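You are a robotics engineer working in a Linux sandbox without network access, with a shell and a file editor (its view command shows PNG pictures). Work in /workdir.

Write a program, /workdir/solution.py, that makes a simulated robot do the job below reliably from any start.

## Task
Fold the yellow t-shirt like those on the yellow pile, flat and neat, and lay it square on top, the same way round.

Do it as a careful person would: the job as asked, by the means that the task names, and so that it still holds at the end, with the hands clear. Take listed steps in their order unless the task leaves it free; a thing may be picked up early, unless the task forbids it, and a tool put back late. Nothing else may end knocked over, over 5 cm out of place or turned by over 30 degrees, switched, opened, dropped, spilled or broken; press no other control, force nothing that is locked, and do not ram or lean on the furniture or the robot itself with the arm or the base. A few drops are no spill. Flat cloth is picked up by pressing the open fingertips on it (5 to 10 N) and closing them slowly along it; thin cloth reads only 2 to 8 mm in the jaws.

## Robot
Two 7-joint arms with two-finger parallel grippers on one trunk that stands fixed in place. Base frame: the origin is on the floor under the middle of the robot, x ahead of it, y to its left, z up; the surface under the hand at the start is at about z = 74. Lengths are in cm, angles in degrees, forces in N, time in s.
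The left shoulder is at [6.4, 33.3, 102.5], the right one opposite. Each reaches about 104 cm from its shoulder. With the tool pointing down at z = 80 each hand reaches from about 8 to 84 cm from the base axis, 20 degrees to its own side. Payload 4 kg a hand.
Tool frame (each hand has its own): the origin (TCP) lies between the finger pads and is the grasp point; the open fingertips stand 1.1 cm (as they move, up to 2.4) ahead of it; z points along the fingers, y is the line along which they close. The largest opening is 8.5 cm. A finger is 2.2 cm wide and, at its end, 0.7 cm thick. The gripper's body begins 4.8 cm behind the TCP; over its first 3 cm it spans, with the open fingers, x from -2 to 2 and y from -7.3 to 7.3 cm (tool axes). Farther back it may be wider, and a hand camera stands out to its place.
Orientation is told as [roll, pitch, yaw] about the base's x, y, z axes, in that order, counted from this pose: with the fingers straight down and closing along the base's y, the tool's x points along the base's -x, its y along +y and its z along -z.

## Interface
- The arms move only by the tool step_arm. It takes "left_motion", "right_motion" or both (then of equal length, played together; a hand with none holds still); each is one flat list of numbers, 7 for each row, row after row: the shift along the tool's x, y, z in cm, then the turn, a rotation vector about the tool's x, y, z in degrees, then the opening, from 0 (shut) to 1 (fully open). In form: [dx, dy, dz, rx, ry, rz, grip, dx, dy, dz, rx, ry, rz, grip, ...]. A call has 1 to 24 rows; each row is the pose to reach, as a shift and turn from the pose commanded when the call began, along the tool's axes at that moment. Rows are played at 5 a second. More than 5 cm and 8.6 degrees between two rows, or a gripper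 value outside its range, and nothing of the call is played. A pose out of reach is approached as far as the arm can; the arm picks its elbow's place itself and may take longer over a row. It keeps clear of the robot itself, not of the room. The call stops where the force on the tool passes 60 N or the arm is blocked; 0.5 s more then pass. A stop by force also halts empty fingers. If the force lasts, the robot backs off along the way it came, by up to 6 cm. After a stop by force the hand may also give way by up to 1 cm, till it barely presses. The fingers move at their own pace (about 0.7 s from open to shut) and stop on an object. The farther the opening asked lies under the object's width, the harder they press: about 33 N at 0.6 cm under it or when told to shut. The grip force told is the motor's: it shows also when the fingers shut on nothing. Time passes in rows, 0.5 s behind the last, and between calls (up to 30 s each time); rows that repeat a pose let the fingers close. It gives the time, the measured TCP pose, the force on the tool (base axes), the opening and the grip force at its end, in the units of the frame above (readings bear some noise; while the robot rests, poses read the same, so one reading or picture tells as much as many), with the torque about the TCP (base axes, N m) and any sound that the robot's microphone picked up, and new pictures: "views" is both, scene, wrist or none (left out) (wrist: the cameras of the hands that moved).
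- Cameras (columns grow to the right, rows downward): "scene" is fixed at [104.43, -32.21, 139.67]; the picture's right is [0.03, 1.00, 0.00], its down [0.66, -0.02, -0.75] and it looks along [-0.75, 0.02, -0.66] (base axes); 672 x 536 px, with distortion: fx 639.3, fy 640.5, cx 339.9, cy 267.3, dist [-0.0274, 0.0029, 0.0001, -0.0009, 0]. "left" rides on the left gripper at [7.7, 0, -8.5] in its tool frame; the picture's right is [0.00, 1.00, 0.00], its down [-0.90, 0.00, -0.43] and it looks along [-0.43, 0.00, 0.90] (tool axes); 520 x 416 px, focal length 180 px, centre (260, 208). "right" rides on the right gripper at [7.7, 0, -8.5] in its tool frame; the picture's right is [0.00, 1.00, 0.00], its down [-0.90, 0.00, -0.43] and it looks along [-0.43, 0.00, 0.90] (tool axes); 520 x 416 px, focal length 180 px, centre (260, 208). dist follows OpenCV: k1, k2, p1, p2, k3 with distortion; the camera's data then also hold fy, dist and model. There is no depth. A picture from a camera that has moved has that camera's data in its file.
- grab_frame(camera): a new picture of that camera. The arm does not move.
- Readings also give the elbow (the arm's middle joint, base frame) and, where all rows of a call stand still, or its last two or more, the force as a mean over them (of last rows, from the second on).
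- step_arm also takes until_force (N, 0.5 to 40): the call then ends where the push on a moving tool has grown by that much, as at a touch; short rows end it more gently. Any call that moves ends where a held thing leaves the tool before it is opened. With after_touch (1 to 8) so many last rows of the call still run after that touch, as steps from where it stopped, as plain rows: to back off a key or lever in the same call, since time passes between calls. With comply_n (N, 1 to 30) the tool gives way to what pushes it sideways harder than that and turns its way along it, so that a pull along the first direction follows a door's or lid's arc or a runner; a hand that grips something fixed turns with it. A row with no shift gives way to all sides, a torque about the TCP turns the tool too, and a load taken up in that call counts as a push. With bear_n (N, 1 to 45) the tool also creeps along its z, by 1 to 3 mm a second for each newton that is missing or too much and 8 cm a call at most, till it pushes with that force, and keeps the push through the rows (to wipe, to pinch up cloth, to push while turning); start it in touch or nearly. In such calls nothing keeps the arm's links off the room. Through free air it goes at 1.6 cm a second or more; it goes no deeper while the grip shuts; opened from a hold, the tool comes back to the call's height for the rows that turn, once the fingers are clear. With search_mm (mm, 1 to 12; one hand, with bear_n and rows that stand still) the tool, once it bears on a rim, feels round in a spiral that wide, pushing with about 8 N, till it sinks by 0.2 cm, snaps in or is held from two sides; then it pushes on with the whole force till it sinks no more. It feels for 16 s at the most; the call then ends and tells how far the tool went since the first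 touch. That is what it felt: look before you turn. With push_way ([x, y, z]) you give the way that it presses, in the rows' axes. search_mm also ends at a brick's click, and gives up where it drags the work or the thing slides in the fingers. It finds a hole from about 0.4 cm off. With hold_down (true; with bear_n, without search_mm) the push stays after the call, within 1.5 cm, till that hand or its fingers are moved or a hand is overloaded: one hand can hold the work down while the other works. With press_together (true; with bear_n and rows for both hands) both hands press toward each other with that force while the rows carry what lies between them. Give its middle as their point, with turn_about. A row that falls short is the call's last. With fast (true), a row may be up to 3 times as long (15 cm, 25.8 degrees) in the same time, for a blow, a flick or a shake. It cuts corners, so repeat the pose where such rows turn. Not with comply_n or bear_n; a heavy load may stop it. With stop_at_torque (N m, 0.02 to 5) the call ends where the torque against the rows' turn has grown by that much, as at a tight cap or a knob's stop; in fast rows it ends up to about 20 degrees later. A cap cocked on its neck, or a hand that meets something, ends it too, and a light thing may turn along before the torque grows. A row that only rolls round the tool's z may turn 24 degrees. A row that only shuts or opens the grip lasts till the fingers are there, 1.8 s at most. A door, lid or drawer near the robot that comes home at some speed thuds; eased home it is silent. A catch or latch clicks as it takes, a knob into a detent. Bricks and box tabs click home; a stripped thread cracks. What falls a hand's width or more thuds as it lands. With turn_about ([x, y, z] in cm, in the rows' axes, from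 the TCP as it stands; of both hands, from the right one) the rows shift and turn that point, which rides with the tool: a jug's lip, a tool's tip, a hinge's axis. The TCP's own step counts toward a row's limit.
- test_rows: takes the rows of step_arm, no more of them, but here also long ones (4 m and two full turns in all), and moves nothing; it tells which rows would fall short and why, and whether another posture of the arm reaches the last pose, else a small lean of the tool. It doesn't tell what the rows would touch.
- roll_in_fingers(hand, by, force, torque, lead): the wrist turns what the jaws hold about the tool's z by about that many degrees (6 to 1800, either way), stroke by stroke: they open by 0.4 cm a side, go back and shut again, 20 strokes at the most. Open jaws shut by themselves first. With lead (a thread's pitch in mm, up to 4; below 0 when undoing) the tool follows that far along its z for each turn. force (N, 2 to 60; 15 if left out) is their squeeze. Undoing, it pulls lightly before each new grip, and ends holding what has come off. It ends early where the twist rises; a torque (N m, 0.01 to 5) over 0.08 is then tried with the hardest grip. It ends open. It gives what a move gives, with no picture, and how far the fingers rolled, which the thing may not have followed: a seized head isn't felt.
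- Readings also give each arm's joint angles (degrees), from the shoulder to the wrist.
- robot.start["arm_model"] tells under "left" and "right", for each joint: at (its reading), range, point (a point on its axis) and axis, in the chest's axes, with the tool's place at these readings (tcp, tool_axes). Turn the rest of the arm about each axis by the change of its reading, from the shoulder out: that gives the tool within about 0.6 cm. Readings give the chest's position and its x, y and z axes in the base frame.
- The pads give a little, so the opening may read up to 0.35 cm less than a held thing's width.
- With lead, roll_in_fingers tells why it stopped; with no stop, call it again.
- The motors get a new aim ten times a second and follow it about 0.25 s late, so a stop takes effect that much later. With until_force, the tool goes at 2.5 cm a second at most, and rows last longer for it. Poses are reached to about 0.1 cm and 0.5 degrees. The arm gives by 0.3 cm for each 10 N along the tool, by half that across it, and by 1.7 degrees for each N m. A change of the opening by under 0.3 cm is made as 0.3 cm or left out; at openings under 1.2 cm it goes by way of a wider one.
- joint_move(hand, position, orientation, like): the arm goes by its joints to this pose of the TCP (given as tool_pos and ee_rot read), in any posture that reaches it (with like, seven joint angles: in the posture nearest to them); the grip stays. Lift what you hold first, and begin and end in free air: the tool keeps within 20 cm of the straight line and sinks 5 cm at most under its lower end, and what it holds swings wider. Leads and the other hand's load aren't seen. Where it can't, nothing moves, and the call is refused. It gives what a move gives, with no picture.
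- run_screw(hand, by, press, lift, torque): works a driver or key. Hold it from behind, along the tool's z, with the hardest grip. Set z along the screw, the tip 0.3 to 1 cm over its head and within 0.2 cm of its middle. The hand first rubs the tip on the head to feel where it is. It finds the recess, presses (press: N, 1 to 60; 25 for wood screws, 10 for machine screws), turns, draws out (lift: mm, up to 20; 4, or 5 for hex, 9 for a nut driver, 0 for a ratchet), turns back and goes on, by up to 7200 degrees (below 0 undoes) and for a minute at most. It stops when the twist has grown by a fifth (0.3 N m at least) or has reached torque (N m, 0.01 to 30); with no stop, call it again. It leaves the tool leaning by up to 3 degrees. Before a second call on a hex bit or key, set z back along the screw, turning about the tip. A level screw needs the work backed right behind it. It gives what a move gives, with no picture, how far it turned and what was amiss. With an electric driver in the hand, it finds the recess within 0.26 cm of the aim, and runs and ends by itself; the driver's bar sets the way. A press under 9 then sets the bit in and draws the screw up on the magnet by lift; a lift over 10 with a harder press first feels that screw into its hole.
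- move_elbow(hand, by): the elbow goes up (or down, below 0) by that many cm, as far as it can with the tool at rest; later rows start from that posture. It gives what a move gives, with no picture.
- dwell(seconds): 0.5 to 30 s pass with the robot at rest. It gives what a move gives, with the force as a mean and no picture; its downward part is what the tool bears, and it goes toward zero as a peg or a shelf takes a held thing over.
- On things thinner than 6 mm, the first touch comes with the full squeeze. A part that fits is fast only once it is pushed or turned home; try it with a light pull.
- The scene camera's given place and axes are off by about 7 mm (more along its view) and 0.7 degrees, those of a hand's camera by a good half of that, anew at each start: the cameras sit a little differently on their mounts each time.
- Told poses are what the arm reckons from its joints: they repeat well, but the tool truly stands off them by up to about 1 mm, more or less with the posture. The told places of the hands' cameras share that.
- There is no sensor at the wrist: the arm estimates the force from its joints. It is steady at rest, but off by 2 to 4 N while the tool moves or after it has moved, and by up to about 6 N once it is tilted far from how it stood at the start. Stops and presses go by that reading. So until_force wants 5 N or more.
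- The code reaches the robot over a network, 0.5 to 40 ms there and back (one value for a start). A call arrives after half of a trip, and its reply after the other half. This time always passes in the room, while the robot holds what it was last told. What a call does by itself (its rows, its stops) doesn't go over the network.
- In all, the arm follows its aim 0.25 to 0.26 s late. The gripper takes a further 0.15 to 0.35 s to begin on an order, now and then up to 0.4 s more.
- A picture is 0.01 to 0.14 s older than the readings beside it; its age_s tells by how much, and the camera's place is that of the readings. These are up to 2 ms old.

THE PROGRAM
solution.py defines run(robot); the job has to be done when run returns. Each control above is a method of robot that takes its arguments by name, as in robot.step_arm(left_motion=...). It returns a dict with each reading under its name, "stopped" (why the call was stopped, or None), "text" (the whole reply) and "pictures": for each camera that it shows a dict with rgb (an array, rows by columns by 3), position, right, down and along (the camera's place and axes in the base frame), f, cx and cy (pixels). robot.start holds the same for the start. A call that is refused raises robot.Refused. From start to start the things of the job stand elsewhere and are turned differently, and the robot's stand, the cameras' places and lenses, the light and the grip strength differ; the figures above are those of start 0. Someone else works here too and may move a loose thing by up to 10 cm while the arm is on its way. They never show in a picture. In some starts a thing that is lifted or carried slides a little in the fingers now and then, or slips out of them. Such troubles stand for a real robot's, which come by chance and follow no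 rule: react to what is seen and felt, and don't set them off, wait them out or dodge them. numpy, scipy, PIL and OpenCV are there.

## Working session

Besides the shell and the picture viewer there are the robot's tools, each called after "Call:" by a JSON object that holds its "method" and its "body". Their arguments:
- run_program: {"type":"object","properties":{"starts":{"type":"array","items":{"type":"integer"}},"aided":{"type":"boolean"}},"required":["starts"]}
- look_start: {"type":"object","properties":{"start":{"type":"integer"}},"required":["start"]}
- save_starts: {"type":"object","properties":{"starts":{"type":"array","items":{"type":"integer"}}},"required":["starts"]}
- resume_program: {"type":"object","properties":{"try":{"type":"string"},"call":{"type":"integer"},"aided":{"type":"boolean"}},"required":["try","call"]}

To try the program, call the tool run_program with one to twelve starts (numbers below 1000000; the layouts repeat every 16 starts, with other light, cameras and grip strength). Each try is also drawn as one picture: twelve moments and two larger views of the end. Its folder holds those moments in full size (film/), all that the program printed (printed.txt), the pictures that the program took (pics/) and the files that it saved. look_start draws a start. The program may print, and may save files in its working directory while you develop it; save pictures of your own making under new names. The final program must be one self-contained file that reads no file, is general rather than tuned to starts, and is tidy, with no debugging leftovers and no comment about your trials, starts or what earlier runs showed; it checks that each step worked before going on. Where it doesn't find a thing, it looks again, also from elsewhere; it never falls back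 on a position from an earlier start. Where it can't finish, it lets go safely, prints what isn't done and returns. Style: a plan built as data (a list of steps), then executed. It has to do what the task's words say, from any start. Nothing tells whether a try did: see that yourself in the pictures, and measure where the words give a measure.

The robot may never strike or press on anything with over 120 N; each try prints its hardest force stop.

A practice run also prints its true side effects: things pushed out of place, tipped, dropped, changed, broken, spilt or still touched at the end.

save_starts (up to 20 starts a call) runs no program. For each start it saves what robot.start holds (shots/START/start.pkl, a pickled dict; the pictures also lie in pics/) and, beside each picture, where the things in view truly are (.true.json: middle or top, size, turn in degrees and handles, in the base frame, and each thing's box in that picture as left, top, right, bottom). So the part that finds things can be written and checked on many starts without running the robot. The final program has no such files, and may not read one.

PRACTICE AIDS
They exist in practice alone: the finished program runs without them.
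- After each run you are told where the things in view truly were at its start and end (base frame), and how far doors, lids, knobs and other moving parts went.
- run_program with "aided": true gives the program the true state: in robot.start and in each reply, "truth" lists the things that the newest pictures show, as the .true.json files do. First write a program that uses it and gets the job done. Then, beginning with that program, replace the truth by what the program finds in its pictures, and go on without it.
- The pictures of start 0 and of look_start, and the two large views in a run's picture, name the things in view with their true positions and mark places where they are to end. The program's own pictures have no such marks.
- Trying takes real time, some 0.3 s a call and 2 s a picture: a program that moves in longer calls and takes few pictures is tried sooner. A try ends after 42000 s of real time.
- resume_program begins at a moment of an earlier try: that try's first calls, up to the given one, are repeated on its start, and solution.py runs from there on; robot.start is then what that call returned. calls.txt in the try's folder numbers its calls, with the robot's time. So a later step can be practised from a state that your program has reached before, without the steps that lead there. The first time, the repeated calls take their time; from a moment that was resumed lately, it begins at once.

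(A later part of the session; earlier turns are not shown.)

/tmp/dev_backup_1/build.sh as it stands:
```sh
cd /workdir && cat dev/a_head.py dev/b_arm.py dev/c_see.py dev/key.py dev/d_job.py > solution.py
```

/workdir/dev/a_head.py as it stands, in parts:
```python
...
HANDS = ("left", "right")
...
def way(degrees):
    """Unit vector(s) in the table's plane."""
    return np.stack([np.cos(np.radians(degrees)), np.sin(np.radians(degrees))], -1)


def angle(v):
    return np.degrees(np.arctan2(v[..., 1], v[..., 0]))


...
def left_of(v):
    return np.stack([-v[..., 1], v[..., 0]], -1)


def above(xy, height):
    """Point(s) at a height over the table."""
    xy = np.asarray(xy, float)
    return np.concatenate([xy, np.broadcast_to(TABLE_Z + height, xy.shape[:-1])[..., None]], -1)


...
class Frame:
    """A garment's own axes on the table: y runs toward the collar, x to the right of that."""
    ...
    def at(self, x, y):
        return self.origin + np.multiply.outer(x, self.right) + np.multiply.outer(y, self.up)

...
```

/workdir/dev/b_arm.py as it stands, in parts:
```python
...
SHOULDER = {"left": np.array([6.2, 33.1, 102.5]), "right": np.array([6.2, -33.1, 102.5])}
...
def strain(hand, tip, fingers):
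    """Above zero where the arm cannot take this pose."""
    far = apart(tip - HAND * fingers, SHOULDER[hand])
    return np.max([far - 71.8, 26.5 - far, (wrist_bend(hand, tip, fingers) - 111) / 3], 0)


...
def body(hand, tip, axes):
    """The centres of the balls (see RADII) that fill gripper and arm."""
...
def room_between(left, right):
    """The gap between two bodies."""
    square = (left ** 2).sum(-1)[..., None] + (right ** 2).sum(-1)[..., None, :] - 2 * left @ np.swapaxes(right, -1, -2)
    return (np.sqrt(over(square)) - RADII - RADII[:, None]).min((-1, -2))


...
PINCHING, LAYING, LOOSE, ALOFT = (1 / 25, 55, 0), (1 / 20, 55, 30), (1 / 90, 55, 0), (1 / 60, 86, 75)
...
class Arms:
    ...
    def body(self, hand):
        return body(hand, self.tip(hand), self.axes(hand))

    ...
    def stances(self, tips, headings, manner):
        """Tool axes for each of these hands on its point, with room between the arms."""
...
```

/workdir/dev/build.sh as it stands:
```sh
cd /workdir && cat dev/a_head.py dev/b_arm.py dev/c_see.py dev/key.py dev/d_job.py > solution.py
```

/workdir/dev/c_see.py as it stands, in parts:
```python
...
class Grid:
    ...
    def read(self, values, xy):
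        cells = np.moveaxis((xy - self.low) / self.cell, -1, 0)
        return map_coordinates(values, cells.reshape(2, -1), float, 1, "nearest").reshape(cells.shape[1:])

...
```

```bash
cd /workdir; cat dev/mock.py dev/mockrun.py dev/mall.sh; ls runs
```

```text
"""Kinematic stand-in for the robot: checks row limits, reach and joint ranges."""
import numpy as np, pickle, copy
from scipy.spatial.transform import Rotation as Rot
R0=np.diag([-1.,1,-1])
class Refused(Exception): pass
class Kin:
    def __init__(s,m,chest):
        s.q0=np.radians(m['at']); s.P=np.array(m['point'])+chest; s.A=np.array(m['axis'],float); s.A/=np.linalg.norm(s.A,axis=1)[:,None]
        s.t=np.array(m['tcp'])+chest; s.R=Rot.from_matrix(np.array(m['tool_axes']).T).as_matrix(); s.lim=np.radians(m['range'])
    def fk(s,q):
        R=np.eye(3); t=np.zeros(3); P=[];A=[]
        Q=Rot.from_rotvec(s.A*(q-s.q0)[:,None]).as_matrix()
        for i in range(7):
            P.append(R@s.P[i]+t); A.append(R@s.A[i])
            t=t+R@(s.P[i]-Q[i]@s.P[i]); R=R@Q[i]
        return R@s.t+t,R@s.R,np.array(P),np.array(A)
    def ik(s,q,p,R,it=30):
        q=q.copy()
        for k in range(it):
            t,Q,P,A=s.fk(q)
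            e=np.r_[(p-t)/30,Rot.from_matrix(R@Q.T).as_rotvec()]
            J=np.vstack([np.cross(A,t-P).T/30,A.T])
            Ji=J.T@np.linalg.inv(J@J.T+2e-3*np.eye(6))
            dq=Ji@e
            if k<2: dq+=(np.eye(7)-Ji@J)@(-0.05*q*np.array([0,0,1,0,1,0,0.3]))
            dq*=min(1,0.3/np.abs(dq).max())
            q=np.clip(q+dq,s.lim[:,0],s.lim[:,1])
            if k>2 and np.abs(e).max()<5e-4: break
        t,Q,P,A=s.fk(q)
        return q,np.linalg.norm(p-t),np.degrees(Rot.from_matrix(R@Q.T).magnitude())
class Mock:
    Refused=Refused
    def __init__(s,start,world=None):
        import json
        s.start=pickle.load(open(f'/workdir/shots/{start}/start.pkl','rb'))
        seen={}
        for c in ['scene','left','right']:
            for t in json.load(open(f'/workdir/shots/{start}/pics/000_{c}.true.json'))['things']:
                t.pop('box',None); seen[json.dumps(t)]=t
        s.start['truth']=list(seen.values())
        s.K={h:Kin(s.start['arm_model'][h],np.array(s.start['chest position'])) for h in('left','right')}
        s.q={h:s.K[h].q0.copy() for h in s.K}; s.w={h:8.5 for h in s.K}; s.t=0; s.short=0; s.world=world; s.calls=0; s.mingap=99; s.near={}; s.film=[]
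    def pose(s,h): return s.K[h].fk(s.q[h])[:2]
    def reply(s,stopped=None):
        s.calls+=1
        r={'stopped':stopped,'text':'','clock':round(s.t,1),'pictures':{},'truth':s.world.truth() if s.world else s.start['truth']}
        for h in s.K:
            p,R,P,A=s.K[h].fk(s.q[h])
            r[h+'_tool_pos']=[float(v) for v in p.round(2)]; r[h+'_ee_rot']=[float(v) for v in Rot.from_matrix(R@R0).as_euler('xyz',degrees=True).round(1)]
            r[h+'_force']=r[h+'_mean force']=[0,0,round(s.push(h),1)]; r[h+'_width']=s.world.width(h,s.w[h]) if s.world else max(s.w[h],0.4); r[h+'_joint angles']=[float(v) for v in np.degrees(s.q[h]).round(1)]; r[h+'_elbow']=list(P[3]); r[h+'_grasp_force']=0
        return r
    def push(s,h):
        p,R=s.pose(h); sn=0.637-(8.5-s.w[h])/2/5.715; t=p+R[:,2]*(1.1+5.715*(np.sqrt(1-sn*sn)-0.771)); z=t[2]-1.1*abs(R[2,0])-(s.w[h]/2+.7)*abs(R[2,1])
        g=s.world.ground(np.array([[t[0],t[1],99.]]))[0]+.3 if s.world else 74.4
        box=p-8*R[:,2]-6.2*R[:,0]; cam=p-8.5*R[:,2]+9*R[:,0]
        if g>70 and min(box[2],cam[2])<74.7: print('  MOCK: gripper body at the table',h)
        F=max(0,(g-z)*20)
        if F>30: print(f'  MOCK: {h} presses {F:.0f} N call {s.calls+1}')
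        return F
    def gap(s):
        pts={}
        for h in s.K:
            p,R,P,A=s.K[h].fk(s.q[h]); c=[P[1],P[3],P[5],p-5*R[:,2]]
            pts[h]=np.vstack([np.linspace(c[i],c[i+1],10) for i in range(3)])
        return np.linalg.norm(pts['left'][:,None]-pts['right'][None],axis=2).min()
    def step_arm(s,left_motion=None,right_motion=None,fast=False,until_force=None,views=None,bear_n=None,**kw):
        M={h:np.array(m,float).reshape(-1,7) for h,m in(('left',left_motion),('right',right_motion)) if m is not None}
        n={len(m) for m in M.values()}; assert len(n)==1; n=n.pop(); assert 1<=n<=24
        k=3 if fast else 1; P0={h:s.pose(h) for h in M}
        for h,m in M.items():
            assert np.isfinite(m).all()
            d=np.linalg.norm(np.diff(np.vstack([np.zeros(3),m[:,:3]]),axis=0),axis=1)
            Rs=Rot.from_rotvec(np.vstack([np.zeros(3),m[:,3:6]]),degrees=True); a=np.degrees((Rs[:-1].inv()*Rs[1:]).magnitude())
            if d.max()>5*k or a.max()>8.6*k or m[:,6].min()<0 or m[:,6].max()>1: raise Refused(f'row too far {d.max():.1f} {a.max():.1f}')
        stopped=None; creep={h:0 for h in M}
        for i in range(n):
            qs={h:s.q[h].copy() for h in M}
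            for h,m in M.items():
                creep[h]+=.4*(bool(bear_n) and s.push(h)<3); p=P0[h][0]+P0[h][1]@(m[i,:3]+[0,0,creep[h]]); R=P0[h][1]@Rot.from_rotvec(m[i,3:6],degrees=True).as_matrix()
                s.q[h],ep,er=s.K[h].ik(s.q[h],p,R); s.w[h]=8.5*m[i,6]
                if ep>0.5 or er>2:
                    print(f'  MOCK: {h} row {i+1}/{n} short by {ep:.1f} cm {er:.0f} deg at {p.round()} q={np.degrees(s.q[h]).round()}'); s.short+=1; stopped='short'
                if s.push(h)>(until_force or 1e9)/2: stopped='the force on the tool changed by as much as was asked'
            if until_force and s.world and len(s.world.held)==2 and s.world.taut(s): stopped='taut'
            s.t+=max(0.2,max(np.degrees(np.abs(s.q[h]-qs[h]).max()) for h in M)/50)
            g=s.gap(); s.mingap=min(s.mingap,g)
            if g<13: s.near[s.calls+1]=min(s.near.get(s.calls+1,99),round(g))
            if s.world: s.world.step(s)
            if stopped: break
        s.t+=0.5
        if s.world: s.world.step(s); s.world.step(s); s.film.append(s.world.top())
        return s.reply(stopped)
    def joint_move(s,hand,position,orientation,like):
        print('  MOCK: joint_move',hand); s.q[hand]=s.K[hand].ik(np.radians(like),np.array(position),Rot.from_euler('xyz',orientation,degrees=True).as_matrix()@R0,200)[0]; s.t+=4; return s.reply()
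    def dwell(s,seconds): s.t+=seconds; return s.reply()
    def test_rows(s,**kw): return s.reply()
    def grab_frame(s,camera):
        r=s.reply()
        if camera=='scene': r['pictures']={'scene':s.start['pictures']['scene']}; return r
        p,R=s.pose(camera)
        cam=dict(position=p+R@[7.7,0,-8.5],right=R[:,1],down=R@[-.902,0,-.431],along=R@[-.431,0,.902],f=180.5,cx=260.,cy=208.)
        cam['rgb']=s.world.render(cam) if s.world else np.zeros((416,520,3),np.uint8)
        r['pictures']={camera:cam}; return r
import sys,runpy,os,numpy as np,cv2
sys.path.insert(0,'/workdir/dev'); from mock import Mock; from world import World
exec(open('/workdir/dev/ortho.py').read())
for k in map(int,sys.argv[1:]):
    os.makedirs(f'/tmp/mr/{k}',exist_ok=True); os.chdir(f'/tmp/mr/{k}')
    m=Mock(k%16); m.world=World(m,Table(*front_edge(list(m.start['pictures'].values()))),k); m.start['truth']=m.world.truth()
    try: runpy.run_path('/workdir/solution.py')['run'](m)
    finally:
        print(k,'time',round(m.t),'calls',m.calls,'short',m.short,'gap',round(m.mingap),m.near)
        F=[f for i,f in enumerate(m.film) if i==0 or np.abs(f.astype(int)-m.film[i-1]).mean()>.25]
        while len(F)%5: F.append(F[0]*0)
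        cv2.imwrite(f'/tmp/mr/{k}/film.png',np.vstack([np.hstack(F[i:i+5]) for i in range(0,len(F),5)])[...,::-1])
cd /workdir
(OMP_NUM_THREADS=1 python3 dev/mockrun.py 0 1 2 3 4 5 6 7 > /tmp/o1 2>&1 & OMP_NUM_THREADS=1 python3 dev/mockrun.py 8 9 10 11 12 13 14 15 > /tmp/o2 2>&1; wait); cat /tmp/o1 /tmp/o2 | uniq -w 22 | cut -c1-170
for k in $(seq 0 15); do echo $k $(grep -ho "PLACES.*" /tmp/mr/$k/log.txt | cut -c8-) pushes $(grep -c "   push " /tmp/mr/$k/log.txt) $(grep -o "roll -\?[1-9][0-9]* lean" /tmp/mr/$k/log.txt | cut -d' ' -f2) $(grep "TIGHT\|FLIP" /tmp/mr/$k/log.txt | sed 's/TIGHT /T/'); done
002_start10
003_start10
003_start11
003_start2
003_start3
004_start1
004_start10
004_start11
004_start12
004_start13
004_start14
004_start2
004_start3
004_start4
004_start7
004_start8
004_start9
005_start0
005_start1
005_start10
005_start13
005_start15
005_start2
005_start3
005_start4
005_start5
005_start6
005_start8
005_start9
006_start1
006_start10
006_start11
006_start12
006_start13
006_start14
006_start2
006_start3
006_start4
006_start5
006_start7
006_start8
007_start1
008_start2
```

```bash
cd /workdir; cat dev/world.py; cat dev/vs.py dev/load.py; nproc
```

```text
"""Crude single-layer cloth for the mock (no self-collision): checks logic and directions only."""
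import numpy as np, cv2, json
from scipy.spatial import Delaunay
HALF=[(0,0),(15.7,0),(15.7,29.5),(22,27.4),(26,35.6),(14.2,41.9),(5.3,44.8),(3,43.3),(0,42.8)]
POLY=np.array(HALF+[(-x,y) for x,y in HALF[-2:0:-1]])
class World:
    def __init__(s,m,T,seed=0,flat=None):
        s.T=T; s.rng=np.random.default_rng(seed); tr=m.start['truth']
        s.piles=[t for t in tr if t['name'].startswith('folded')]; s.pile=max(s.piles,key=lambda t:t['centre'][2])
        sh=[t for t in tr if t['name']=='yellow t-shirt'][0]; c=np.array(sh['centre']); s.uL=T.uv(c)[0]-39
        B=np.vstack([np.linspace(a,b,max(1,round(np.linalg.norm(b-a)/2.4)),endpoint=False) for a,b in zip(POLY,np.roll(POLY,-1,0))])
        G=np.array([(x+1.2*(j%2),y) for j,y in enumerate(np.arange(0,46,2.1)) for x in np.arange(-27.6,27,2.4)])
        P32=POLY.astype(np.float32); G=G[[cv2.pointPolygonTest(P32,tuple(map(float,g)),True)>1.2 for g in G]]
        s.X=X=np.vstack([B,G]); F=Delaunay(X).simplices
        s.F=F=F[[cv2.pointPolygonTest(P32,tuple(map(float,X[f].mean(0))),True)>0.2 for f in F]]
        E=np.unique(np.sort(np.vstack([F[:,[0,1]],F[:,[1,2]],F[:,[0,2]]]),1),axis=0)
        cols=[]; 
        for e in E[s.rng.permutation(len(E))]:
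            for used,l in cols:
                if e[0] not in used and e[1] not in used: used|=set(e); l.append(e); break
            else: cols.append((set(e),[e]))
        s.cols=[(np.array(l)[:,0],np.array(l)[:,1],np.linalg.norm(X[np.array(l)[:,0]]-X[np.array(l)[:,1]],axis=1)) for _,l in cols]
        D=np.linalg.norm(X[:,None]-X[None],axis=2); s.D=D
        s.bi,s.bj=np.where(np.triu((D>3.6)&(D<5.2))); s.bl=D[s.bi,s.bj]
        nk=(np.array(sh['neck'])-c)[:2]; nk/=np.linalg.norm(nk); R=np.array([[nk[1],-nk[0]],nk])
        Y=X-[0,22]; r=np.linalg.norm(Y,axis=1)[:,None]; k=.36+.2*np.exp(-np.linalg.norm(X-[5.3,44.8],axis=1)[:,None]/5)
        s.P=np.c_[c[:2]+(Y*k)@R,76+2*np.sin(X[:,0]*.8)*np.cos(X[:,1]*.7)]
        s.V=s.P*0; s.held={}; s.layer=np.zeros(len(X)); s.k=0; s.last={}; s.frozen=True
        if flat is not None: s.P=flat(X); s.frozen=False
        s.key=[int(np.argmin(np.linalg.norm(X-p,axis=1))) for p in ((-15.7,0),(15.7,0),(26,35.6),(-26,35.6),(0,42.8))]
    def ground(s,P):
        uv=s.T.uv(P); g=np.where(uv[:,1]>1.2,74.1,1.0); g=np.where(P[:,2]<71,1.0,g)
        c=np.array(s.pile['centre']); a=np.radians(s.pile['yaw']); d=P[:,:2]-c[:2]
        on=(np.abs(d@[np.cos(a),np.sin(a)])<9.6)&(np.abs(d@[-np.sin(a),np.cos(a)])<11.6)&(P[:,2]>78)
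        return np.where(on,80.3,g)
    def step(s,m):
        tips={}
        for h in('left','right'):
            p,R=m.pose(h); tips[h]=t=p+R[:,2]*2.0
            if m.w[h]<0.6 and h not in s.held:
                d=np.linalg.norm((s.P-t)*[1,1,.4],axis=1); i=np.where(d<min(2.4,d.min()+.9))[0]
                i=np.where(np.linalg.norm(s.X-[6,43.5],axis=1)<1.8)[0] if s.frozen else i; s.held[h]=(i,(s.P[i]-t)*(0 if s.frozen else .5)); s.frozen&=len(i)==0
            if m.w[h]>1.5: s.held.pop(h,None)
        c=np.array(s.pile['centre']); a=np.radians(s.pile['yaw']); ex=np.array([np.cos(a),np.sin(a)]); ey=np.array([-ex[1],ex[0]]); t=tips['right']; d=t[:2]-c[:2]
        if t[2]<77 and abs(d@ex)<10.55 and abs(d@ey)<12.55 and 'right' in s.last:
            mv=np.r_[(t-s.last['right'])[:2],0]; s.P[s.P[:,2]>80]+=mv
            for q in s.piles: q['centre']=(np.array(q['centre'])+mv).round(2).tolist()
        if s.frozen or (not s.held and np.abs(s.V).max()<2): s.last=tips; return
        n=18; dt=.02; P=s.P
        for k in range(n):
            s.V=s.V*.93; s.V[:,2]-=981*dt*.8; Q=P+s.V*dt; g=s.ground(P); pen=np.maximum(g-Q[:,2],0)
            d=Q[s.bj]-Q[s.bi]; l=np.linalg.norm(d,axis=1)+1e-9; c=d*(np.minimum(l-s.bl,0)/l*.004)[:,None]
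            for a in range(3): Q[:,a]+=np.bincount(s.bi,c[:,a],len(Q))-np.bincount(s.bj,c[:,a],len(Q))
            for it in range(4):
                for h,(i,off) in s.held.items():
                    if len(i):
                        t=s.last.get(h,tips[h])+(tips[h]-s.last.get(h,tips[h]))*(k+1)/n; Q[i]=t+off
                        r=Q-t; l=np.linalg.norm(r,axis=1)+1e-9; L=s.D[i].min(0)+1.2; Q-=r*(np.maximum(l-L,0)/l)[:,None]
                for i,j,L in s.cols:
                    d=Q[j]-Q[i]; l=np.sqrt((d*d).sum(1))+1e-9; c=d*((l-L)/l*.5)[:,None]; Q[i]+=c; Q[j]-=c
            on=Q[:,2]<g; d=(Q-P)[:,:2]; l=np.linalg.norm(d,axis=1)+1e-9
            Q[:,:2]-=d*(on*np.minimum(1,.7*np.maximum(pen,g-Q[:,2])/l))[:,None]; Q[:,2]=np.maximum(Q[:,2],g)
            s.V=(Q-P)/dt; P=Q
        s.P=P; s.k+=1; s.layer[P[:,2]>g+.8]=s.k; s.last=tips
    def taut(s,m):
        i,j=(s.held[h][0] for h in('left','right'))
        return len(i)*len(j)>0 and np.linalg.norm(s.last['left']-s.last['right'])>np.linalg.norm(s.X[i].mean(0)-s.X[j].mean(0))+.5
    def truth(s):
        K=s.P[s.key].round(1).tolist()
        return [{'name':'yellow t-shirt','centre':s.P.mean(0).round(1).tolist(),'own_corners':K[:4],'neck':K[4],'corners':K[:4],'top_z':s.P[:,2].max(),'lies_open':0}]+s.piles
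    def width(s,h,w): return 0.46 if h in s.held and len(s.held[h][0]) else w
    def paint(s,im,cam,P,X,F,order):
        d=P-cam['position']; z=d@cam['along']; uv=np.c_[d@cam['right'],d@cam['down']]/np.maximum(z,.1)[:,None]*cam['f']+[cam['cx'],cam['cy']]
        for f in F[order]:
            if z[f].min()<3: continue
            n=np.cross(P[f[1]]-P[f[0]],P[f[2]]-P[f[0]]); e1,e2=X[f[1]]-X[f[0]],X[f[2]]-X[f[0]]
            front=(n@(cam['position']-P[f[0]]))*(e1[0]*e2[1]-e1[1]*e2[0])>0; c=X[f].mean(0); col=(200,160,50)
            if front and (np.hypot(c[0],c[1]-26)<5 or np.hypot(abs(c[0])-3.6,c[1]-30.8)<1.7): col=(130,88,55)
            if front and np.hypot(c[0],c[1]-23.8)<2.1: col=(220,205,175)
            cv2.fillConvexPoly(im,(uv[f]*16).astype(np.int32),col,cv2.LINE_8,4)
    def render(s,cam):
        x,y=np.meshgrid((np.arange(520)-260)/180.5,(np.arange(416)-208)/180.5)
        d=cam['along']+x[...,None]*cam['right']+y[...,None]*cam['down']; t=(74-cam['position'][2])/np.minimum(d[...,2],-1e-3)
        uv=s.T.uv(cam['position']+t[...,None]*d); im=np.zeros((416,520,3),np.uint8)+np.uint8([80,76,70])
        im[(uv[...,1]>1.2)&(uv[...,1]<78)&(uv[...,0]>s.uL-26)&(uv[...,0]<s.uL+104)]=(120,160,135)
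        im[(uv[...,1]>9)&(uv[...,1]<42)&(uv[...,0]>s.uL-24)&(uv[...,0]<s.uL)]=(40,70,160)
        c=np.array(s.pile['centre']); a=np.radians(s.pile['yaw']); ex=np.array([np.cos(a),np.sin(a),0]); ey=np.array([-ex[1],ex[0],0])
        X=s.X.copy(); F=s.F[(np.abs(X[s.F].mean(1)[:,0])<9.9)&(X[s.F].mean(1)[:,1]>21.4)]; X[:,0]=X[:,0].clip(-8.6,8.6); X[:,1]=X[:,1].clip(22.8,43.8)
        for z in (74.5,76,77.5,79,80.2): s.paint(im,cam,np.array([c[0],c[1],z])+X[:,:1]*ex+(X[:,1:]-33.35)*ey,s.X,F,np.arange(len(F)))
        s.paint(im,cam,s.P+[0,0,.2],s.X,s.F,np.argsort(s.layer[s.F].mean(1)+s.P[s.F,2].mean(1)))
        im[335:]=25; im[240:,:180]=25; im[240:,340:]=25
        return cv2.GaussianBlur(im,(0,0),.6)
    def top(s):
        cam=dict(position=s.T.at(15,25,75),right=s.T.u,down=-s.T.v,along=np.array([0,0,-1.]),f=180.5,cx=260,cy=208)
        return s.render(cam)[130:290,120:400]
import sys,glob,cv2,numpy as np,os
def tile(ims,cols,out='/workdir/pics/v.png'):
    h=max(i.shape[0] for i in ims); w=max(i.shape[1] for i in ims)
    ims=[np.pad(i,((0,h-i.shape[0]),(0,w-i.shape[1]),(0,0))) for i in ims]
    while len(ims)%cols: ims.append(ims[0]*0)
    cv2.imwrite(out,np.vstack([np.hstack(ims[i:i+cols]) for i in range(0,len(ims),cols)]))
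b,ks,kinds=sys.argv[1],sys.argv[2].split(','),sys.argv[3].split(',')
cols=int(sys.argv[4]) if len(sys.argv)>4 else 6
ims=[]
for k in ks:
    for f in sorted(glob.glob(f'/workdir/runs/{b}_start{k}/v*.png')):
        if f[:-4].split('_')[-1] in kinds:
            im=cv2.imread(f); cv2.putText(im,k+' '+os.path.basename(f)[1:-4],(3,14),0,.5,(255,255,255),1); ims.append(im)
tile(ims,cols,sys.argv[5] if len(sys.argv)>5 else '/workdir/pics/v.png'); print(len(ims))
import json,glob,os,sys,pickle
os.makedirs('/tmp/mr',exist_ok=True); _c=os.getcwd(); os.chdir('/tmp/mr')
for _f in ('a_head','b_arm','c_see'): exec(open(f'/workdir/dev/{_f}.py').read())
os.chdir(_c)
def loadcam(f):
    c=json.load(open(f[:-4]+'.json')); c={k:(np.array(v) if isinstance(v,list) else v) for k,v in c.items()}
    c['rgb']=cv2.imread(f)[...,::-1].copy(); return c
def pics(run): return sorted(glob.glob(f'/workdir/runs/{run}/pics/*.png'))
def starts(k): return [loadcam(f'/workdir/shots/{k}/pics/000_{c}.png') for c in ('scene','left','right')]
def tile(ims,cols,out='/workdir/pics/v.png'):
    h=max(i.shape[0] for i in ims); w=max(i.shape[1] for i in ims)
    ims=[np.pad(i,((0,h-i.shape[0]),(0,w-i.shape[1]),(0,0))) for i in ims]
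    while len(ims)%cols: ims.append(ims[0]*0)
    cv2.imwrite(out,np.vstack([np.hstack(ims[i:i+cols]) for i in range(0,len(ims),cols)]))
def picture_of(d,call):
    G=[int(l.split()[0]) for l in open(d+'/calls.txt') if 'grab_frame' in l]
    return sorted(glob.glob(d+'/pics/*.png'))[3+G.index(call)]
2
```

```bash
cd /workdir; python3 - <<'E'
s=open('dev/world.py').read()
s=s.replace("""            if m.w[h]>1.5: s.held.pop(h,None)
""","""        if len(s.held)==2 and min(m.w.values())>1.0 and all(len(v[0]) for v in s.held.values()) and tips['left'][2]<78:
            a,b=(s.X[s.held[h][0]].mean(0) for h in('left','right')); ta,tb=tips['left'][:2],tips['right'][:2]
            if abs(a[1]-b[1])<6 and abs(a[0]-b[0])>18 and a[0]<b[0]:
                r=(tb-ta)/np.linalg.norm(tb-ta); u=np.array([-r[1],r[0]]); y0=(a[1]+b[1])/2; Y=s.X[:,1]-y0
                halved=15<y0<29
                if halved: Y=np.abs(s.X[:,1]-22.0)-0.3
                s.P=np.c_[(ta+tb)/2+np.outer(s.X[:,0]-(a[0]+b[0])/2,r)+np.outer(Y,u),74.1+0.2*halved*(s.X[:,1]>22)]; s.V*=0; s.layer[:]=0; s.held={}
        for h in('left','right'):
            if m.w[h]>1.5: s.held.pop(h,None)
""")
open('dev/world.py','w').write(s)
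E
bash dev/build.sh; time python3 dev/mockrun.py 5; cat /tmp/mr/5/log.txt | grep -v "truth\|^    [lr]:" | cut -c1-220
```

```text
The shirt lies folded on the pile.
5 time 161 calls 119 short 0 gap 12 {98: 12, 102: 13}
start 5 {'half': 22.4, 'outer': -0.9, 'inner': 2.5, 'step': 0.3, 'hsweep': 0.3, 'rest': 1.6, 'lsweep': 0.3, 'rsweep': 1.0}
== map the table t=0.0 call 0
== find the pile t=3.5 call 3
   pile candidates [([30.6, -65.0], [18.7, 22.6], np.float64(0.25))]
== choose the working place t=10.3 call 9
   PLACES spot [8.7, 23.2] up 85 cost 1.6; pile [45.8, 24.0] up 27 to [49.3, 12.6] own [-2.1, -11.7] cost 4.4 lean 30; early 0.0 late 5.1
== clear the working place t=10.3 call 9
   push [-2.1, -11.7] from [56.3, -73.4] roll 0 lean 0
[14] pushed, blocked False t=24.1 
== pick up the shirt t=26.7 call 18
   pinch right at [71.3, -47.1, 74.4] head -12 lean 0 shift 0.0 touch (-0.42, np.float64(9.2)) F 0 12.2 width 0.46 t=34.3
== draw the shirt out t=34.3 call 26
   pinch left at [77.0, -22.2, 75.0] head -38 lean 34 shift 0.0 touch (-0.42, np.float64(9.4)) F 0 14.6 width 0.46 t=48.6
== open the shirt out t=48.6 call 36
   tauten 45.2 -> 48.4 taut True F [0, 0, 0] [0, 0, 0] w 0.46 0.46
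   best frame cost 0.5
[40] laid, turn 60 t=58.2 
   corner [-10.5, 6.2] 28.0
   pinch right at [51.0, -44.2, 74.4] head -14 lean 0 shift 0.0 touch (-0.43, np.float64(9.4)) F 0 12.4 width 0.46 t=67.4
== lay the shirt by its hem t=67.4 call 49
   tauten 26.7 -> 29.5 taut True F [0, 0, 0] [0, 0, 0] w 0.46 0.46
[53] laid, turn 83 t=78.8 
== spread the shirt face up t=80.7 call 55
[57] t=83.5 FLAT top 0.50 max 1.7 low 0.41 wrinkles 0.00 area 1559 print 108 at [-0.0, 26.7] middle [-0.4, 24.4] turn 0
   next by hem False costs 2.1 -1.7 grips [[-12.8, 39.4], [12.7, 39.4]]
   pinch left at [75.1, -19.8, 74.9] head -50 lean 29 shift 1.4 touch (-0.43, np.float64(10.5)) F 0 15.4 width 0.46 t=89.8
   pinch right at [91.7, -39.2, 74.9] head -24 lean 28 shift 1.0 touch (-0.43, np.float64(10.2)) F 0 15.1 width 0.46 t=89.8
   tauten 26.0 -> 26.6 taut True F [0, 0, 0] [0, 0, 0] w 0.46 0.46
[66] laid, turn -2 t=100.4 
[69] t=104.4 FLAT top 0.51 max 1.7 low 0.41 wrinkles 0.02 area 1559 print 96 at [-0.0, 27.2] middle [-0.7, 22.9] turn -0
== fold the shirt in half t=104.4 call 70
   best frame cost 0.5
   HALVED at [11.4, 23.2] up 50
   pinch left at [60.7, -29.7, 74.7] head -51 lean 21 shift 0.0 touch (-0.42, np.float64(10.1)) F 0 14.5 width 0.46 t=110.7
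   pinch right at [78.4, -51.3, 74.4] head -51 lean 8 shift 0.0 touch (-0.42, np.float64(11.5)) F 0 15.1 width 0.46 t=110.7
   tauten 27.9 -> 29.9 taut True F [0, 0, 0] [0, 0, 0] w 0.46 0.46
[78] laid, turn -35 t=118.0 
[81] t=121.8 HALVED near 21.1 far [42.1, 42.2, 42.3, 42.1] sides [15.7, 15.7] crooked 0.05 wrinkles 0.00 print 100
== bring the pile in reach of both hands t=121.8 call 82
== take the halved shirt t=123.1 call 85
[87] t=124.4 HALVED near 20.9 far [41.9, 42.2, 42.0, 42.1] sides [15.8, 15.8] crooked 0.05 wrinkles 0.00 print 103
   pinch left at [57.3, -35.7, 75.1] head -44 lean 30 shift 1.2 touch (-0.42, np.float64(4.8)) F 0 10.4 width 0.46 t=130.8
   pinch right at [73.6, -34.0, 74.9] head -84 lean -21 shift 1.6 touch (-0.42, np.float64(8.0)) F 0 12.5 width 0.46 t=130.8
== fold the shirt's sides onto the pile t=130.8 call 93
   held at [[-8.7, 24.2], [-8.3, 38.1]] middle 32.4
[97] hanging t=135.5 
   TIGHT 98 0.6
   TIGHT 102 0.6
[102] laid, turn -21 t=140.9 
== check the shirt on the pile t=142.6 call 105
[107] t=144.7 ON PILE x [-9.2, 8.5] y [-11.8, 9.5] half [9.5, 11.8] print off 4.8 0.6 wrinkles 0.29 overlap [-0.0, -0.2]
== put the pile back t=144.7 call 109
   push [2.1, 11.3] from [17.5, -58.6] roll -5 lean 10
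[114] pushed, blocked False t=158.4 
END 161.0 []
real	0m21.039s
user	0m20.434s
sys	0m0.387s
```

```bash
cd /workdir; time bash dev/mall.sh
```

```text
The shirt lies folded on the pile.
0 time 132 calls 102 short 0 gap 13 {90: 13}
The shirt lies folded on the pile.
1 time 164 calls 120 short 0 gap 11 {99: 11, 103: 13}
The shirt lies folded on the pile.
2 time 166 calls 120 short 0 gap 15 {}
The shirt lies folded on the pile.
3 time 166 calls 120 short 0 gap 9 {99: 9, 103: 11}
The shirt lies folded on the pile.
4 time 170 calls 121 short 0 gap 14 {}
The shirt lies folded on the pile.
5 time 161 calls 119 short 0 gap 12 {98: 12, 102: 13}
The shirt lies folded on the pile.
6 time 129 calls 102 short 0 gap 13 {90: 13}
The shirt lies folded on the pile.
7 time 162 calls 120 short 0 gap 9 {99: 9, 103: 10}
The shirt lies folded on the pile.
8 time 172 calls 120 short 0 gap 16 {}
The shirt lies folded on the pile.
9 time 169 calls 121 short 0 gap 12 {99: 12}
The shirt lies folded on the pile.
10 time 133 calls 102 short 0 gap 17 {}
The shirt lies folded on the pile.
11 time 161 calls 120 short 0 gap 14 {}
The shirt lies folded on the pile.
12 time 166 calls 120 short 0 gap 10 {99: 10, 103: 11}
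The shirt lies folded on the pile.
13 time 166 calls 120 short 0 gap 14 {}
The shirt lies folded on the pile.
14 time 168 calls 119 short 0 gap 13 {98: 13}
The shirt lies folded on the pile.
15 time 178 calls 122 short 0 gap 16 {}
0 spot [-0.4, 23.0] up 80 cost 1.4; pile [36.9, 20.2] up -18 to [36.9, 20.2] own [0.0, 0.0] cost 0.6 lean 30; early 0.0 late 0.5 pushes 0 T90 -0.4 T94 1.2
1 spot [6.1, 22.8] up 85 cost 1.2; pile [49.6, 30.7] up -11 to [46.6, 17.8] own [-0.6, -13.2] cost 2.9 lean 30; early 0.0 late 0.5 pushes 2 20 T99 -1.2 T103 0.5
2 spot [6.1, 21.7] up 80 cost 1.5; pile [47.6, 27.1] up -34 to [42.3, 14.7] own [2.4, -13.2] cost 3.0 lean 30; early 0.0 late 0.5 pushes 2
3 spot [6.1, 22.7] up 80 cost 1.2; pile [43.3, 35.3] up -6 to [44.5, 17.8] own [3.1, -17.3] cost 3.2 lean 28; early 0.0 late 4.4 pushes 2 20 T99 -3.2 T103 -2.0
4 spot [8.7, 22.8] up 85 cost 1.6; pile [51.8, 34.9] up 8 to [50.4, 13.3] own [-4.3, -21.2] cost 3.9 lean 32; early 0.0 late 0.5 pushes 2 -20 T99 2.5 T103 3.5
5 spot [8.7, 23.2] up 85 cost 1.6; pile [45.8, 24.0] up 27 to [49.3, 12.6] own [-2.1, -11.7] cost 4.4 lean 30; early 0.0 late 5.1 pushes 2 -5 T98 0.6 T102 0.6
6 spot [-3.0, 24.7] up 95 cost 2.0; pile [35.4, 29.2] up 10 to [35.4, 29.2] own [0.0, 0.0] cost 1.8 lean 40; early 0.0 late 0.5 pushes 0 T90 0.7 T94 1.7
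7 spot [3.3, 23.2] up 85 cost 2.0; pile [49.2, 23.8] up -18 to [44.5, 14.8] own [-1.8, -10.1] cost 2.9 lean 34; early 0.0 late 0.5 pushes 2 5 T99 -3.7 T103 -2.2
8 spot [33.8, 20.9] up 90 cost 12.4; pile [55.5, 19.9] up -1 to [69.7, 22.1] own [14.2, 2.5] cost 3.2 lean 26; early 2.1 late 100.6 pushes 2 -5
9 spot [8.7, 22.6] up 85 cost 1.6; pile [57.3, 34.6] up 1 to [54.6, 13.2] own [-3.3, -21.4] cost 4.3 lean 36; early 0.0 late 0.5 pushes 2 -15 T99 0.2 T103 1.1
10 spot [44.6, 23.6] up 75 cost 3.8; pile [81.2, 18.3] up -15 to [81.2, 18.3] own [0.0, 0.0] cost 1.6 lean 36; early 0.5 late 1.1 pushes 0
11 spot [5.3, 23.4] up 80 cost 1.1; pile [46.3, 28.9] up -29 to [41.6, 18.8] own [0.8, -11.1] cost 2.9 lean 32; early 0.0 late 0.5 pushes 2 T99 1.9
12 spot [7.5, 22.8] up 85 cost 1.5; pile [43.9, 30.8] up -5 to [44.5, 13.6] own [2.2, -17.1] cost 3.2 lean 28; early 0.0 late 2.9 pushes 2 20 T99 -2.6 T103 -1.4
13 spot [3.8, 22.3] up 80 cost 1.0; pile [44.7, 34.1] up 4 to [44.8, 20.2] own [-1.0, -13.9] cost 3.0 lean 30; early 0.0 late 0.5 pushes 2 -30 T99 2.9
14 spot [8.1, 23.0] up 85 cost 1.9; pile [60.2, 22.9] up 28 to [43.7, 12.8] own [-19.4, -1.2] cost 3.9 lean 28; early 6.8 late 0.8 pushes 2 T88 2.8 T98 1.6 T102 2.6
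15 spot [4.6, 22.1] up 80 cost 1.0; pile [20.0, 34.6] up -32 to [40.2, 16.5] own [26.7, -4.8] cost 3.8 lean 28; early 0.0 late 47.8 pushes 2
real	3m2.484s
user	5m51.576s
sys	0m1.763s
```

```bash
cd /workdir; for k in 3 7 12 1; do echo == $k; grep -A22 "take the halved" /tmp/mr/$k/log.txt | grep -v "truth\|HALVED" | cut -c1-200; done
```

```text
== 3
== take the halved shirt t=126.1 call 86
   pinch left at [62.8, -22.0, 75.1] head -24 lean 30 shift 0.3 touch (0.05, 0) F 0 6.3 width 0.46 t=133.3
   pinch right at [76.4, -32.5, 74.2] head 56 lean 5 shift 1.8 touch (0.05, np.float64(5.2)) F 0 8.7 width 0.46 t=133.3
== fold the shirt's sides onto the pile t=133.3 call 94
   held at [[-8.2, 23.7], [-7.6, 38.9]] middle 32.5
[98] hanging t=137.8 
    l: [39.8, -47.4, 115.3] head -47 lean 39 roll 30 F[0, 0, 0] w0.46 q[63, 45, -3, 40, -7, 43, -27] 
    r: [49.5, -59.2, 115.2] head 39 lean 8 roll 0 F[0, 0, 0] w0.46 q[-40, 27, -7, 48, -5, 103, 71]
   TIGHT 99 -3.2
   TIGHT 103 -2.0
[103] laid, turn -14 t=143.2 
    l: [38.3, -48.7, 82.9] head -38 lean 27 roll 15 F[0, 0, 0] w0.46 q[70, 70, 3, 30, 0, 48, -35] 
    r: [47.9, -60.5, 82.0] head 42 lean 10 roll 0 F[0, 0, 0] w0.46 q[-48, 38, -13, 94, -3, 46, 82]
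== check the shirt on the pile t=145.3 call 106
[108] t=147.6 ON PILE x [-9.1, 8.7] y [-11.2, 9.7] half [9.4, 11.8] print off 0.0 1.4 wrinkles 0.05 overlap [-0.0, 0.1]
== put the pile back t=147.6 call 110
   push [-2.9, 16.8] from [28.4, -48.6] roll 20 lean 9
[115] pushed, blocked False t=163.7 
    l: [48.0, 14.0, 106.0] head -24 lean 12 roll 0 F[0, 0, 0] w8.5 q[29, 11, 7, 88, -2, 68, 2] 
== 7
== take the halved shirt t=125.9 call 86
   pinch left at [66.0, -21.8, 75.1] head -39 lean 30 shift 0.0 touch (0.05, 0) F 0 6.3 width 0.46 t=133.1
   pinch right at [78.8, -33.1, 74.3] head 52 lean 11 shift 1.8 touch (0.04, np.float64(7.3)) F 0 11.0 width 0.46 t=133.1
== fold the shirt's sides onto the pile t=133.1 call 94
   held at [[-8.4, 23.7], [-7.9, 39.0]] middle 32.5
[98] hanging t=137.8 
    l: [43.4, -49.6, 115.3] head -66 lean 58 roll 0 F[0, 0, 0] w0.46 q[65, 48, -2, 39, 1, 36, 0] 
    r: [50.6, -63.1, 115.2] head 32 lean 12 roll 0 F[0, 0, 0] w0.46 q[-45, 30, -8, 43, -7, 102, 67]
   TIGHT 99 -3.7
   TIGHT 103 -2.2
[103] laid, turn -20 t=143.2 
    l: [41.7, -50.6, 82.5] head -60 lean 38 roll 0 F[0, 0, 0] w0.46 q[70, 72, 5, 32, 3, 39, -11] 
    r: [48.8, -64.0, 82.0] head 32 lean 10 roll 0 F[0, 0, 0] w0.46 q[-49, 40, -12, 90, -3, 47, 74]
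== check the shirt on the pile t=144.9 call 106
[108] t=147.5 ON PILE x [-9.3, 9.0] y [-11.3, 10.4] half [9.4, 11.8] print off -2.1 -4.5 wrinkles 0.21 overlap [-0.0, 0.3]
== put the pile back t=147.5 call 110
   push [1.7, 9.7] from [32.0, -48.6] roll 5 lean 10
[115] pushed, blocked False t=160.0 
    l: [48.0, 14.0, 106.0] head -24 lean 12 roll 0 F[0, 0, 0] w8.5 q[34, 11, 12, 89, -3, 68, 3] 
== 12
== take the halved shirt t=127.2 call 86
   pinch left at [63.8, -24.0, 75.1] head -39 lean 30 shift 0.0 touch (-0.42, np.float64(4.9)) F 0 10.3 width 0.46 t=134.5
   pinch right at [76.5, -35.6, 74.4] head 51 lean 4 shift 1.6 touch (-0.42, np.float64(12.2)) F 0 15.5 width 0.46 t=134.5
== fold the shirt's sides onto the pile t=134.5 call 94
   held at [[-8.4, 23.5], [-7.6, 39.1]] middle 32.4
[98] hanging t=139.0 
    l: [39.4, -47.3, 115.3] head -47 lean 37 roll 30 F[0, 0, 0] w0.46 q[63, 46, -4, 37, -7, 47, -27] 
    r: [49.5, -59.3, 115.2] head 43 lean 10 roll 0 F[0, 0, 0] w0.46 q[-42, 28, -8, 48, -6, 103, 76]
   TIGHT 99 -2.6
   TIGHT 103 -1.4
[103] laid, turn -8 t=144.4 
    l: [37.9, -48.6, 83.3] head -47 lean 29 roll 15 F[0, 0, 0] w0.46 q[68, 68, -1, 36, -2, 43, -24] 
    r: [48.0, -60.6, 82.2] head 43 lean 0 roll 0 F[0, 0, 0] w0.46 q[-38, 39, -7, 91, 6, 50, 72]
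== check the shirt on the pile t=146.1 call 106
[108] t=148.3 ON PILE x [-9.2, 8.6] y [-11.2, 10.5] half [9.4, 11.8] print off 3.0 0.6 wrinkles 0.17 overlap [-0.1, 0.3]
== put the pile back t=148.3 call 110
   push [-2.2, 16.6] from [28.1, -48.8] roll 20 lean 9
[115] pushed, blocked False t=164.1 
    l: [48.1, 14.0, 106.0] head -24 lean 12 roll 0 F[0, 0, 0] w8.5 q[30, 11, 7, 88, -2, 68, 2] 
== 1
== take the halved shirt t=125.7 call 86
   pinch left at [62.8, -22.0, 75.1] head -24 lean 30 shift 0.3 touch (-0.42, np.float64(4.8)) F 0 10.4 width 0.46 t=133.1
   pinch right at [76.4, -32.5, 74.4] head 56 lean 3 shift 1.6 touch (-0.43, np.float64(12.1)) F 0 15.4 width 0.46 t=133.1
== fold the shirt's sides onto the pile t=133.1 call 94
   held at [[-8.2, 23.5], [-7.6, 39.0]] middle 32.4
[98] hanging t=137.8 
    l: [39.0, -49.1, 115.2] head -68 lean 51 roll 15 F[0, 0, 0] w0.46 q[60, 47, -11, 38, -8, 41, 0] 
    r: [47.9, -61.9, 115.2] head 35 lean 8 roll 0 F[0, 0, 0] w0.46 q[-43, 27, -6, 48, -5, 103, 71]
   TIGHT 99 -1.2
   TIGHT 103 0.5
[103] laid, turn -18 t=143.2 
    l: [37.4, -50.2, 83.3] head -43 lean 26 roll 30 F[0, 0, 0] w0.46 q[62, 67, -9, 45, -10, 30, -21] 
    r: [46.3, -63.0, 81.8] head 38 lean 0 roll 0 F[0, 0, 0] w0.46 q[-41, 39, -7, 92, 6, 50, 70]
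== check the shirt on the pile t=145.3 call 106
[108] t=147.6 ON PILE x [-9.3, 8.6] y [-12.0, 9.4] half [9.4, 11.8] print off 0.0 1.3 wrinkles 0.21 overlap [0.0, -0.1]
== put the pile back t=147.6 call 110
   push [0.5, 12.8] from [27.6, -49.5] roll 20 lean 9
[115] pushed, blocked False t=161.6 
    l: [48.1, 14.0, 106.0] head -24 lean 12 roll 0 F[0, 0, 0] w8.5 q[25, 11, 2, 88, 0, 68, 1] 
```

```bash
cd /workdir; cat > /tmp/gap.py <<'E'
exec(open('/workdir/dev/load.py').read())
into=way(-45.); right=-left_of(into); edge=SHOULDER['left'][:2]@into+71
foot=SHOULDER['left'][:2]+71*into
class A(Arms):
    def __init__(s): pass
a=A()
for upd in (-25,0,25):
  print('up',upd)
  for v in (13,18,24,30):
    row=[]
    for u in (25,32,39,46,53):
        P=Frame(foot+u*right+v*into,way(-45.+upd)); out=[]
        for x,h,man in ((-7.6,8,LAYING),(9,22.5,ALOFT)):
            tips={'left':above(P.at(x,-9),h),'right':above(P.at(x,6.5),h)}
            ax=a.stances(tips,{'left':facing0 if 0 else [angle(P.up)],'right':[angle(P.right),angle(-P.right)]},man)
            g=room_between(*(body(k,tips[k],ax[k]) for k in HANDS))
            tilt=np.degrees(np.arccos(-ax['left'][2,2])); st=strain('left',tips['left'],ax['left'][:,2])
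            out.append(f'{g:4.1f}/{tilt:2.0f}{"!" if st>0 else " "}')
        row.append(' '.join(out))
    print(f' v{v}',' | '.join(row))
E
python3 /tmp/gap.py
```

```text
up -25
 v13  7.7/30  10.1/40  |  7.7/30   9.7/40  |  9.1/26   9.0/42  |  7.7/30   8.9/46  |  9.1/39   8.9/61 
 v18 10.1/40  10.1/40  | 10.1/40   9.8/40  | 10.1/40   9.5/40  |  9.6/38   9.1/50  | 10.2/46   9.5/64 
 v24 10.1/40  10.1/40  | 10.1/42   8.6/44  | 10.3/46   9.3/50  | 10.4/50  10.6/61  | 10.6/58  10.9/78 
 v30 10.4/52  10.4/50  | 10.5/56  10.3/54  | 10.7/59  10.9/70  | 10.7/59! 10.2/74  | 10.7/59!  4.1/87!
up 0
 v13  7.7/30   8.8/41  |  7.2/30   9.2/41  |  7.6/33   9.0/48  |  8.6/36   9.3/62  |  8.6/36   7.7/71 
 v18  7.7/30   8.9/41  |  8.7/40   9.4/43  |  9.0/33   9.5/52  |  9.4/38   9.6/64  |  8.3/41   7.9/80 
 v24 10.1/40  10.2/48  |  9.0/36   9.6/54  |  9.1/39  10.4/67  |  9.6/46   9.0/76  |  9.8/55   2.7/87!
 v30  9.7/44  10.5/64  |  9.9/48  10.6/71  |  9.8/52  10.8/80  | 10.6/59   6.1/84! |  9.3/59!  3.4/85!
up 25
 v13  9.0/33   9.1/48  |  6.8/25   8.9/47  |  8.2/36   8.7/61  |  6.4/31   8.6/69  |  4.9/37   4.1/87 
 v18  9.0/33   9.1/48  |  8.6/36   8.8/56  |  8.6/36   9.0/64  |  6.8/34   9.1/81  |  4.0/41   1.1/87!
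 v24  8.8/33   9.7/64  |  8.6/36  10.1/71  |  8.0/38   9.5/83  |  8.3/44   4.2/84! |  8.9/55   2.8/87!
 v30  9.1/40   8.9/82  |  9.0/44  10.5/87! |  9.3/50   8.4/84! |  9.8/59   6.3/87! |  6.8/59!  4.1/85!
```

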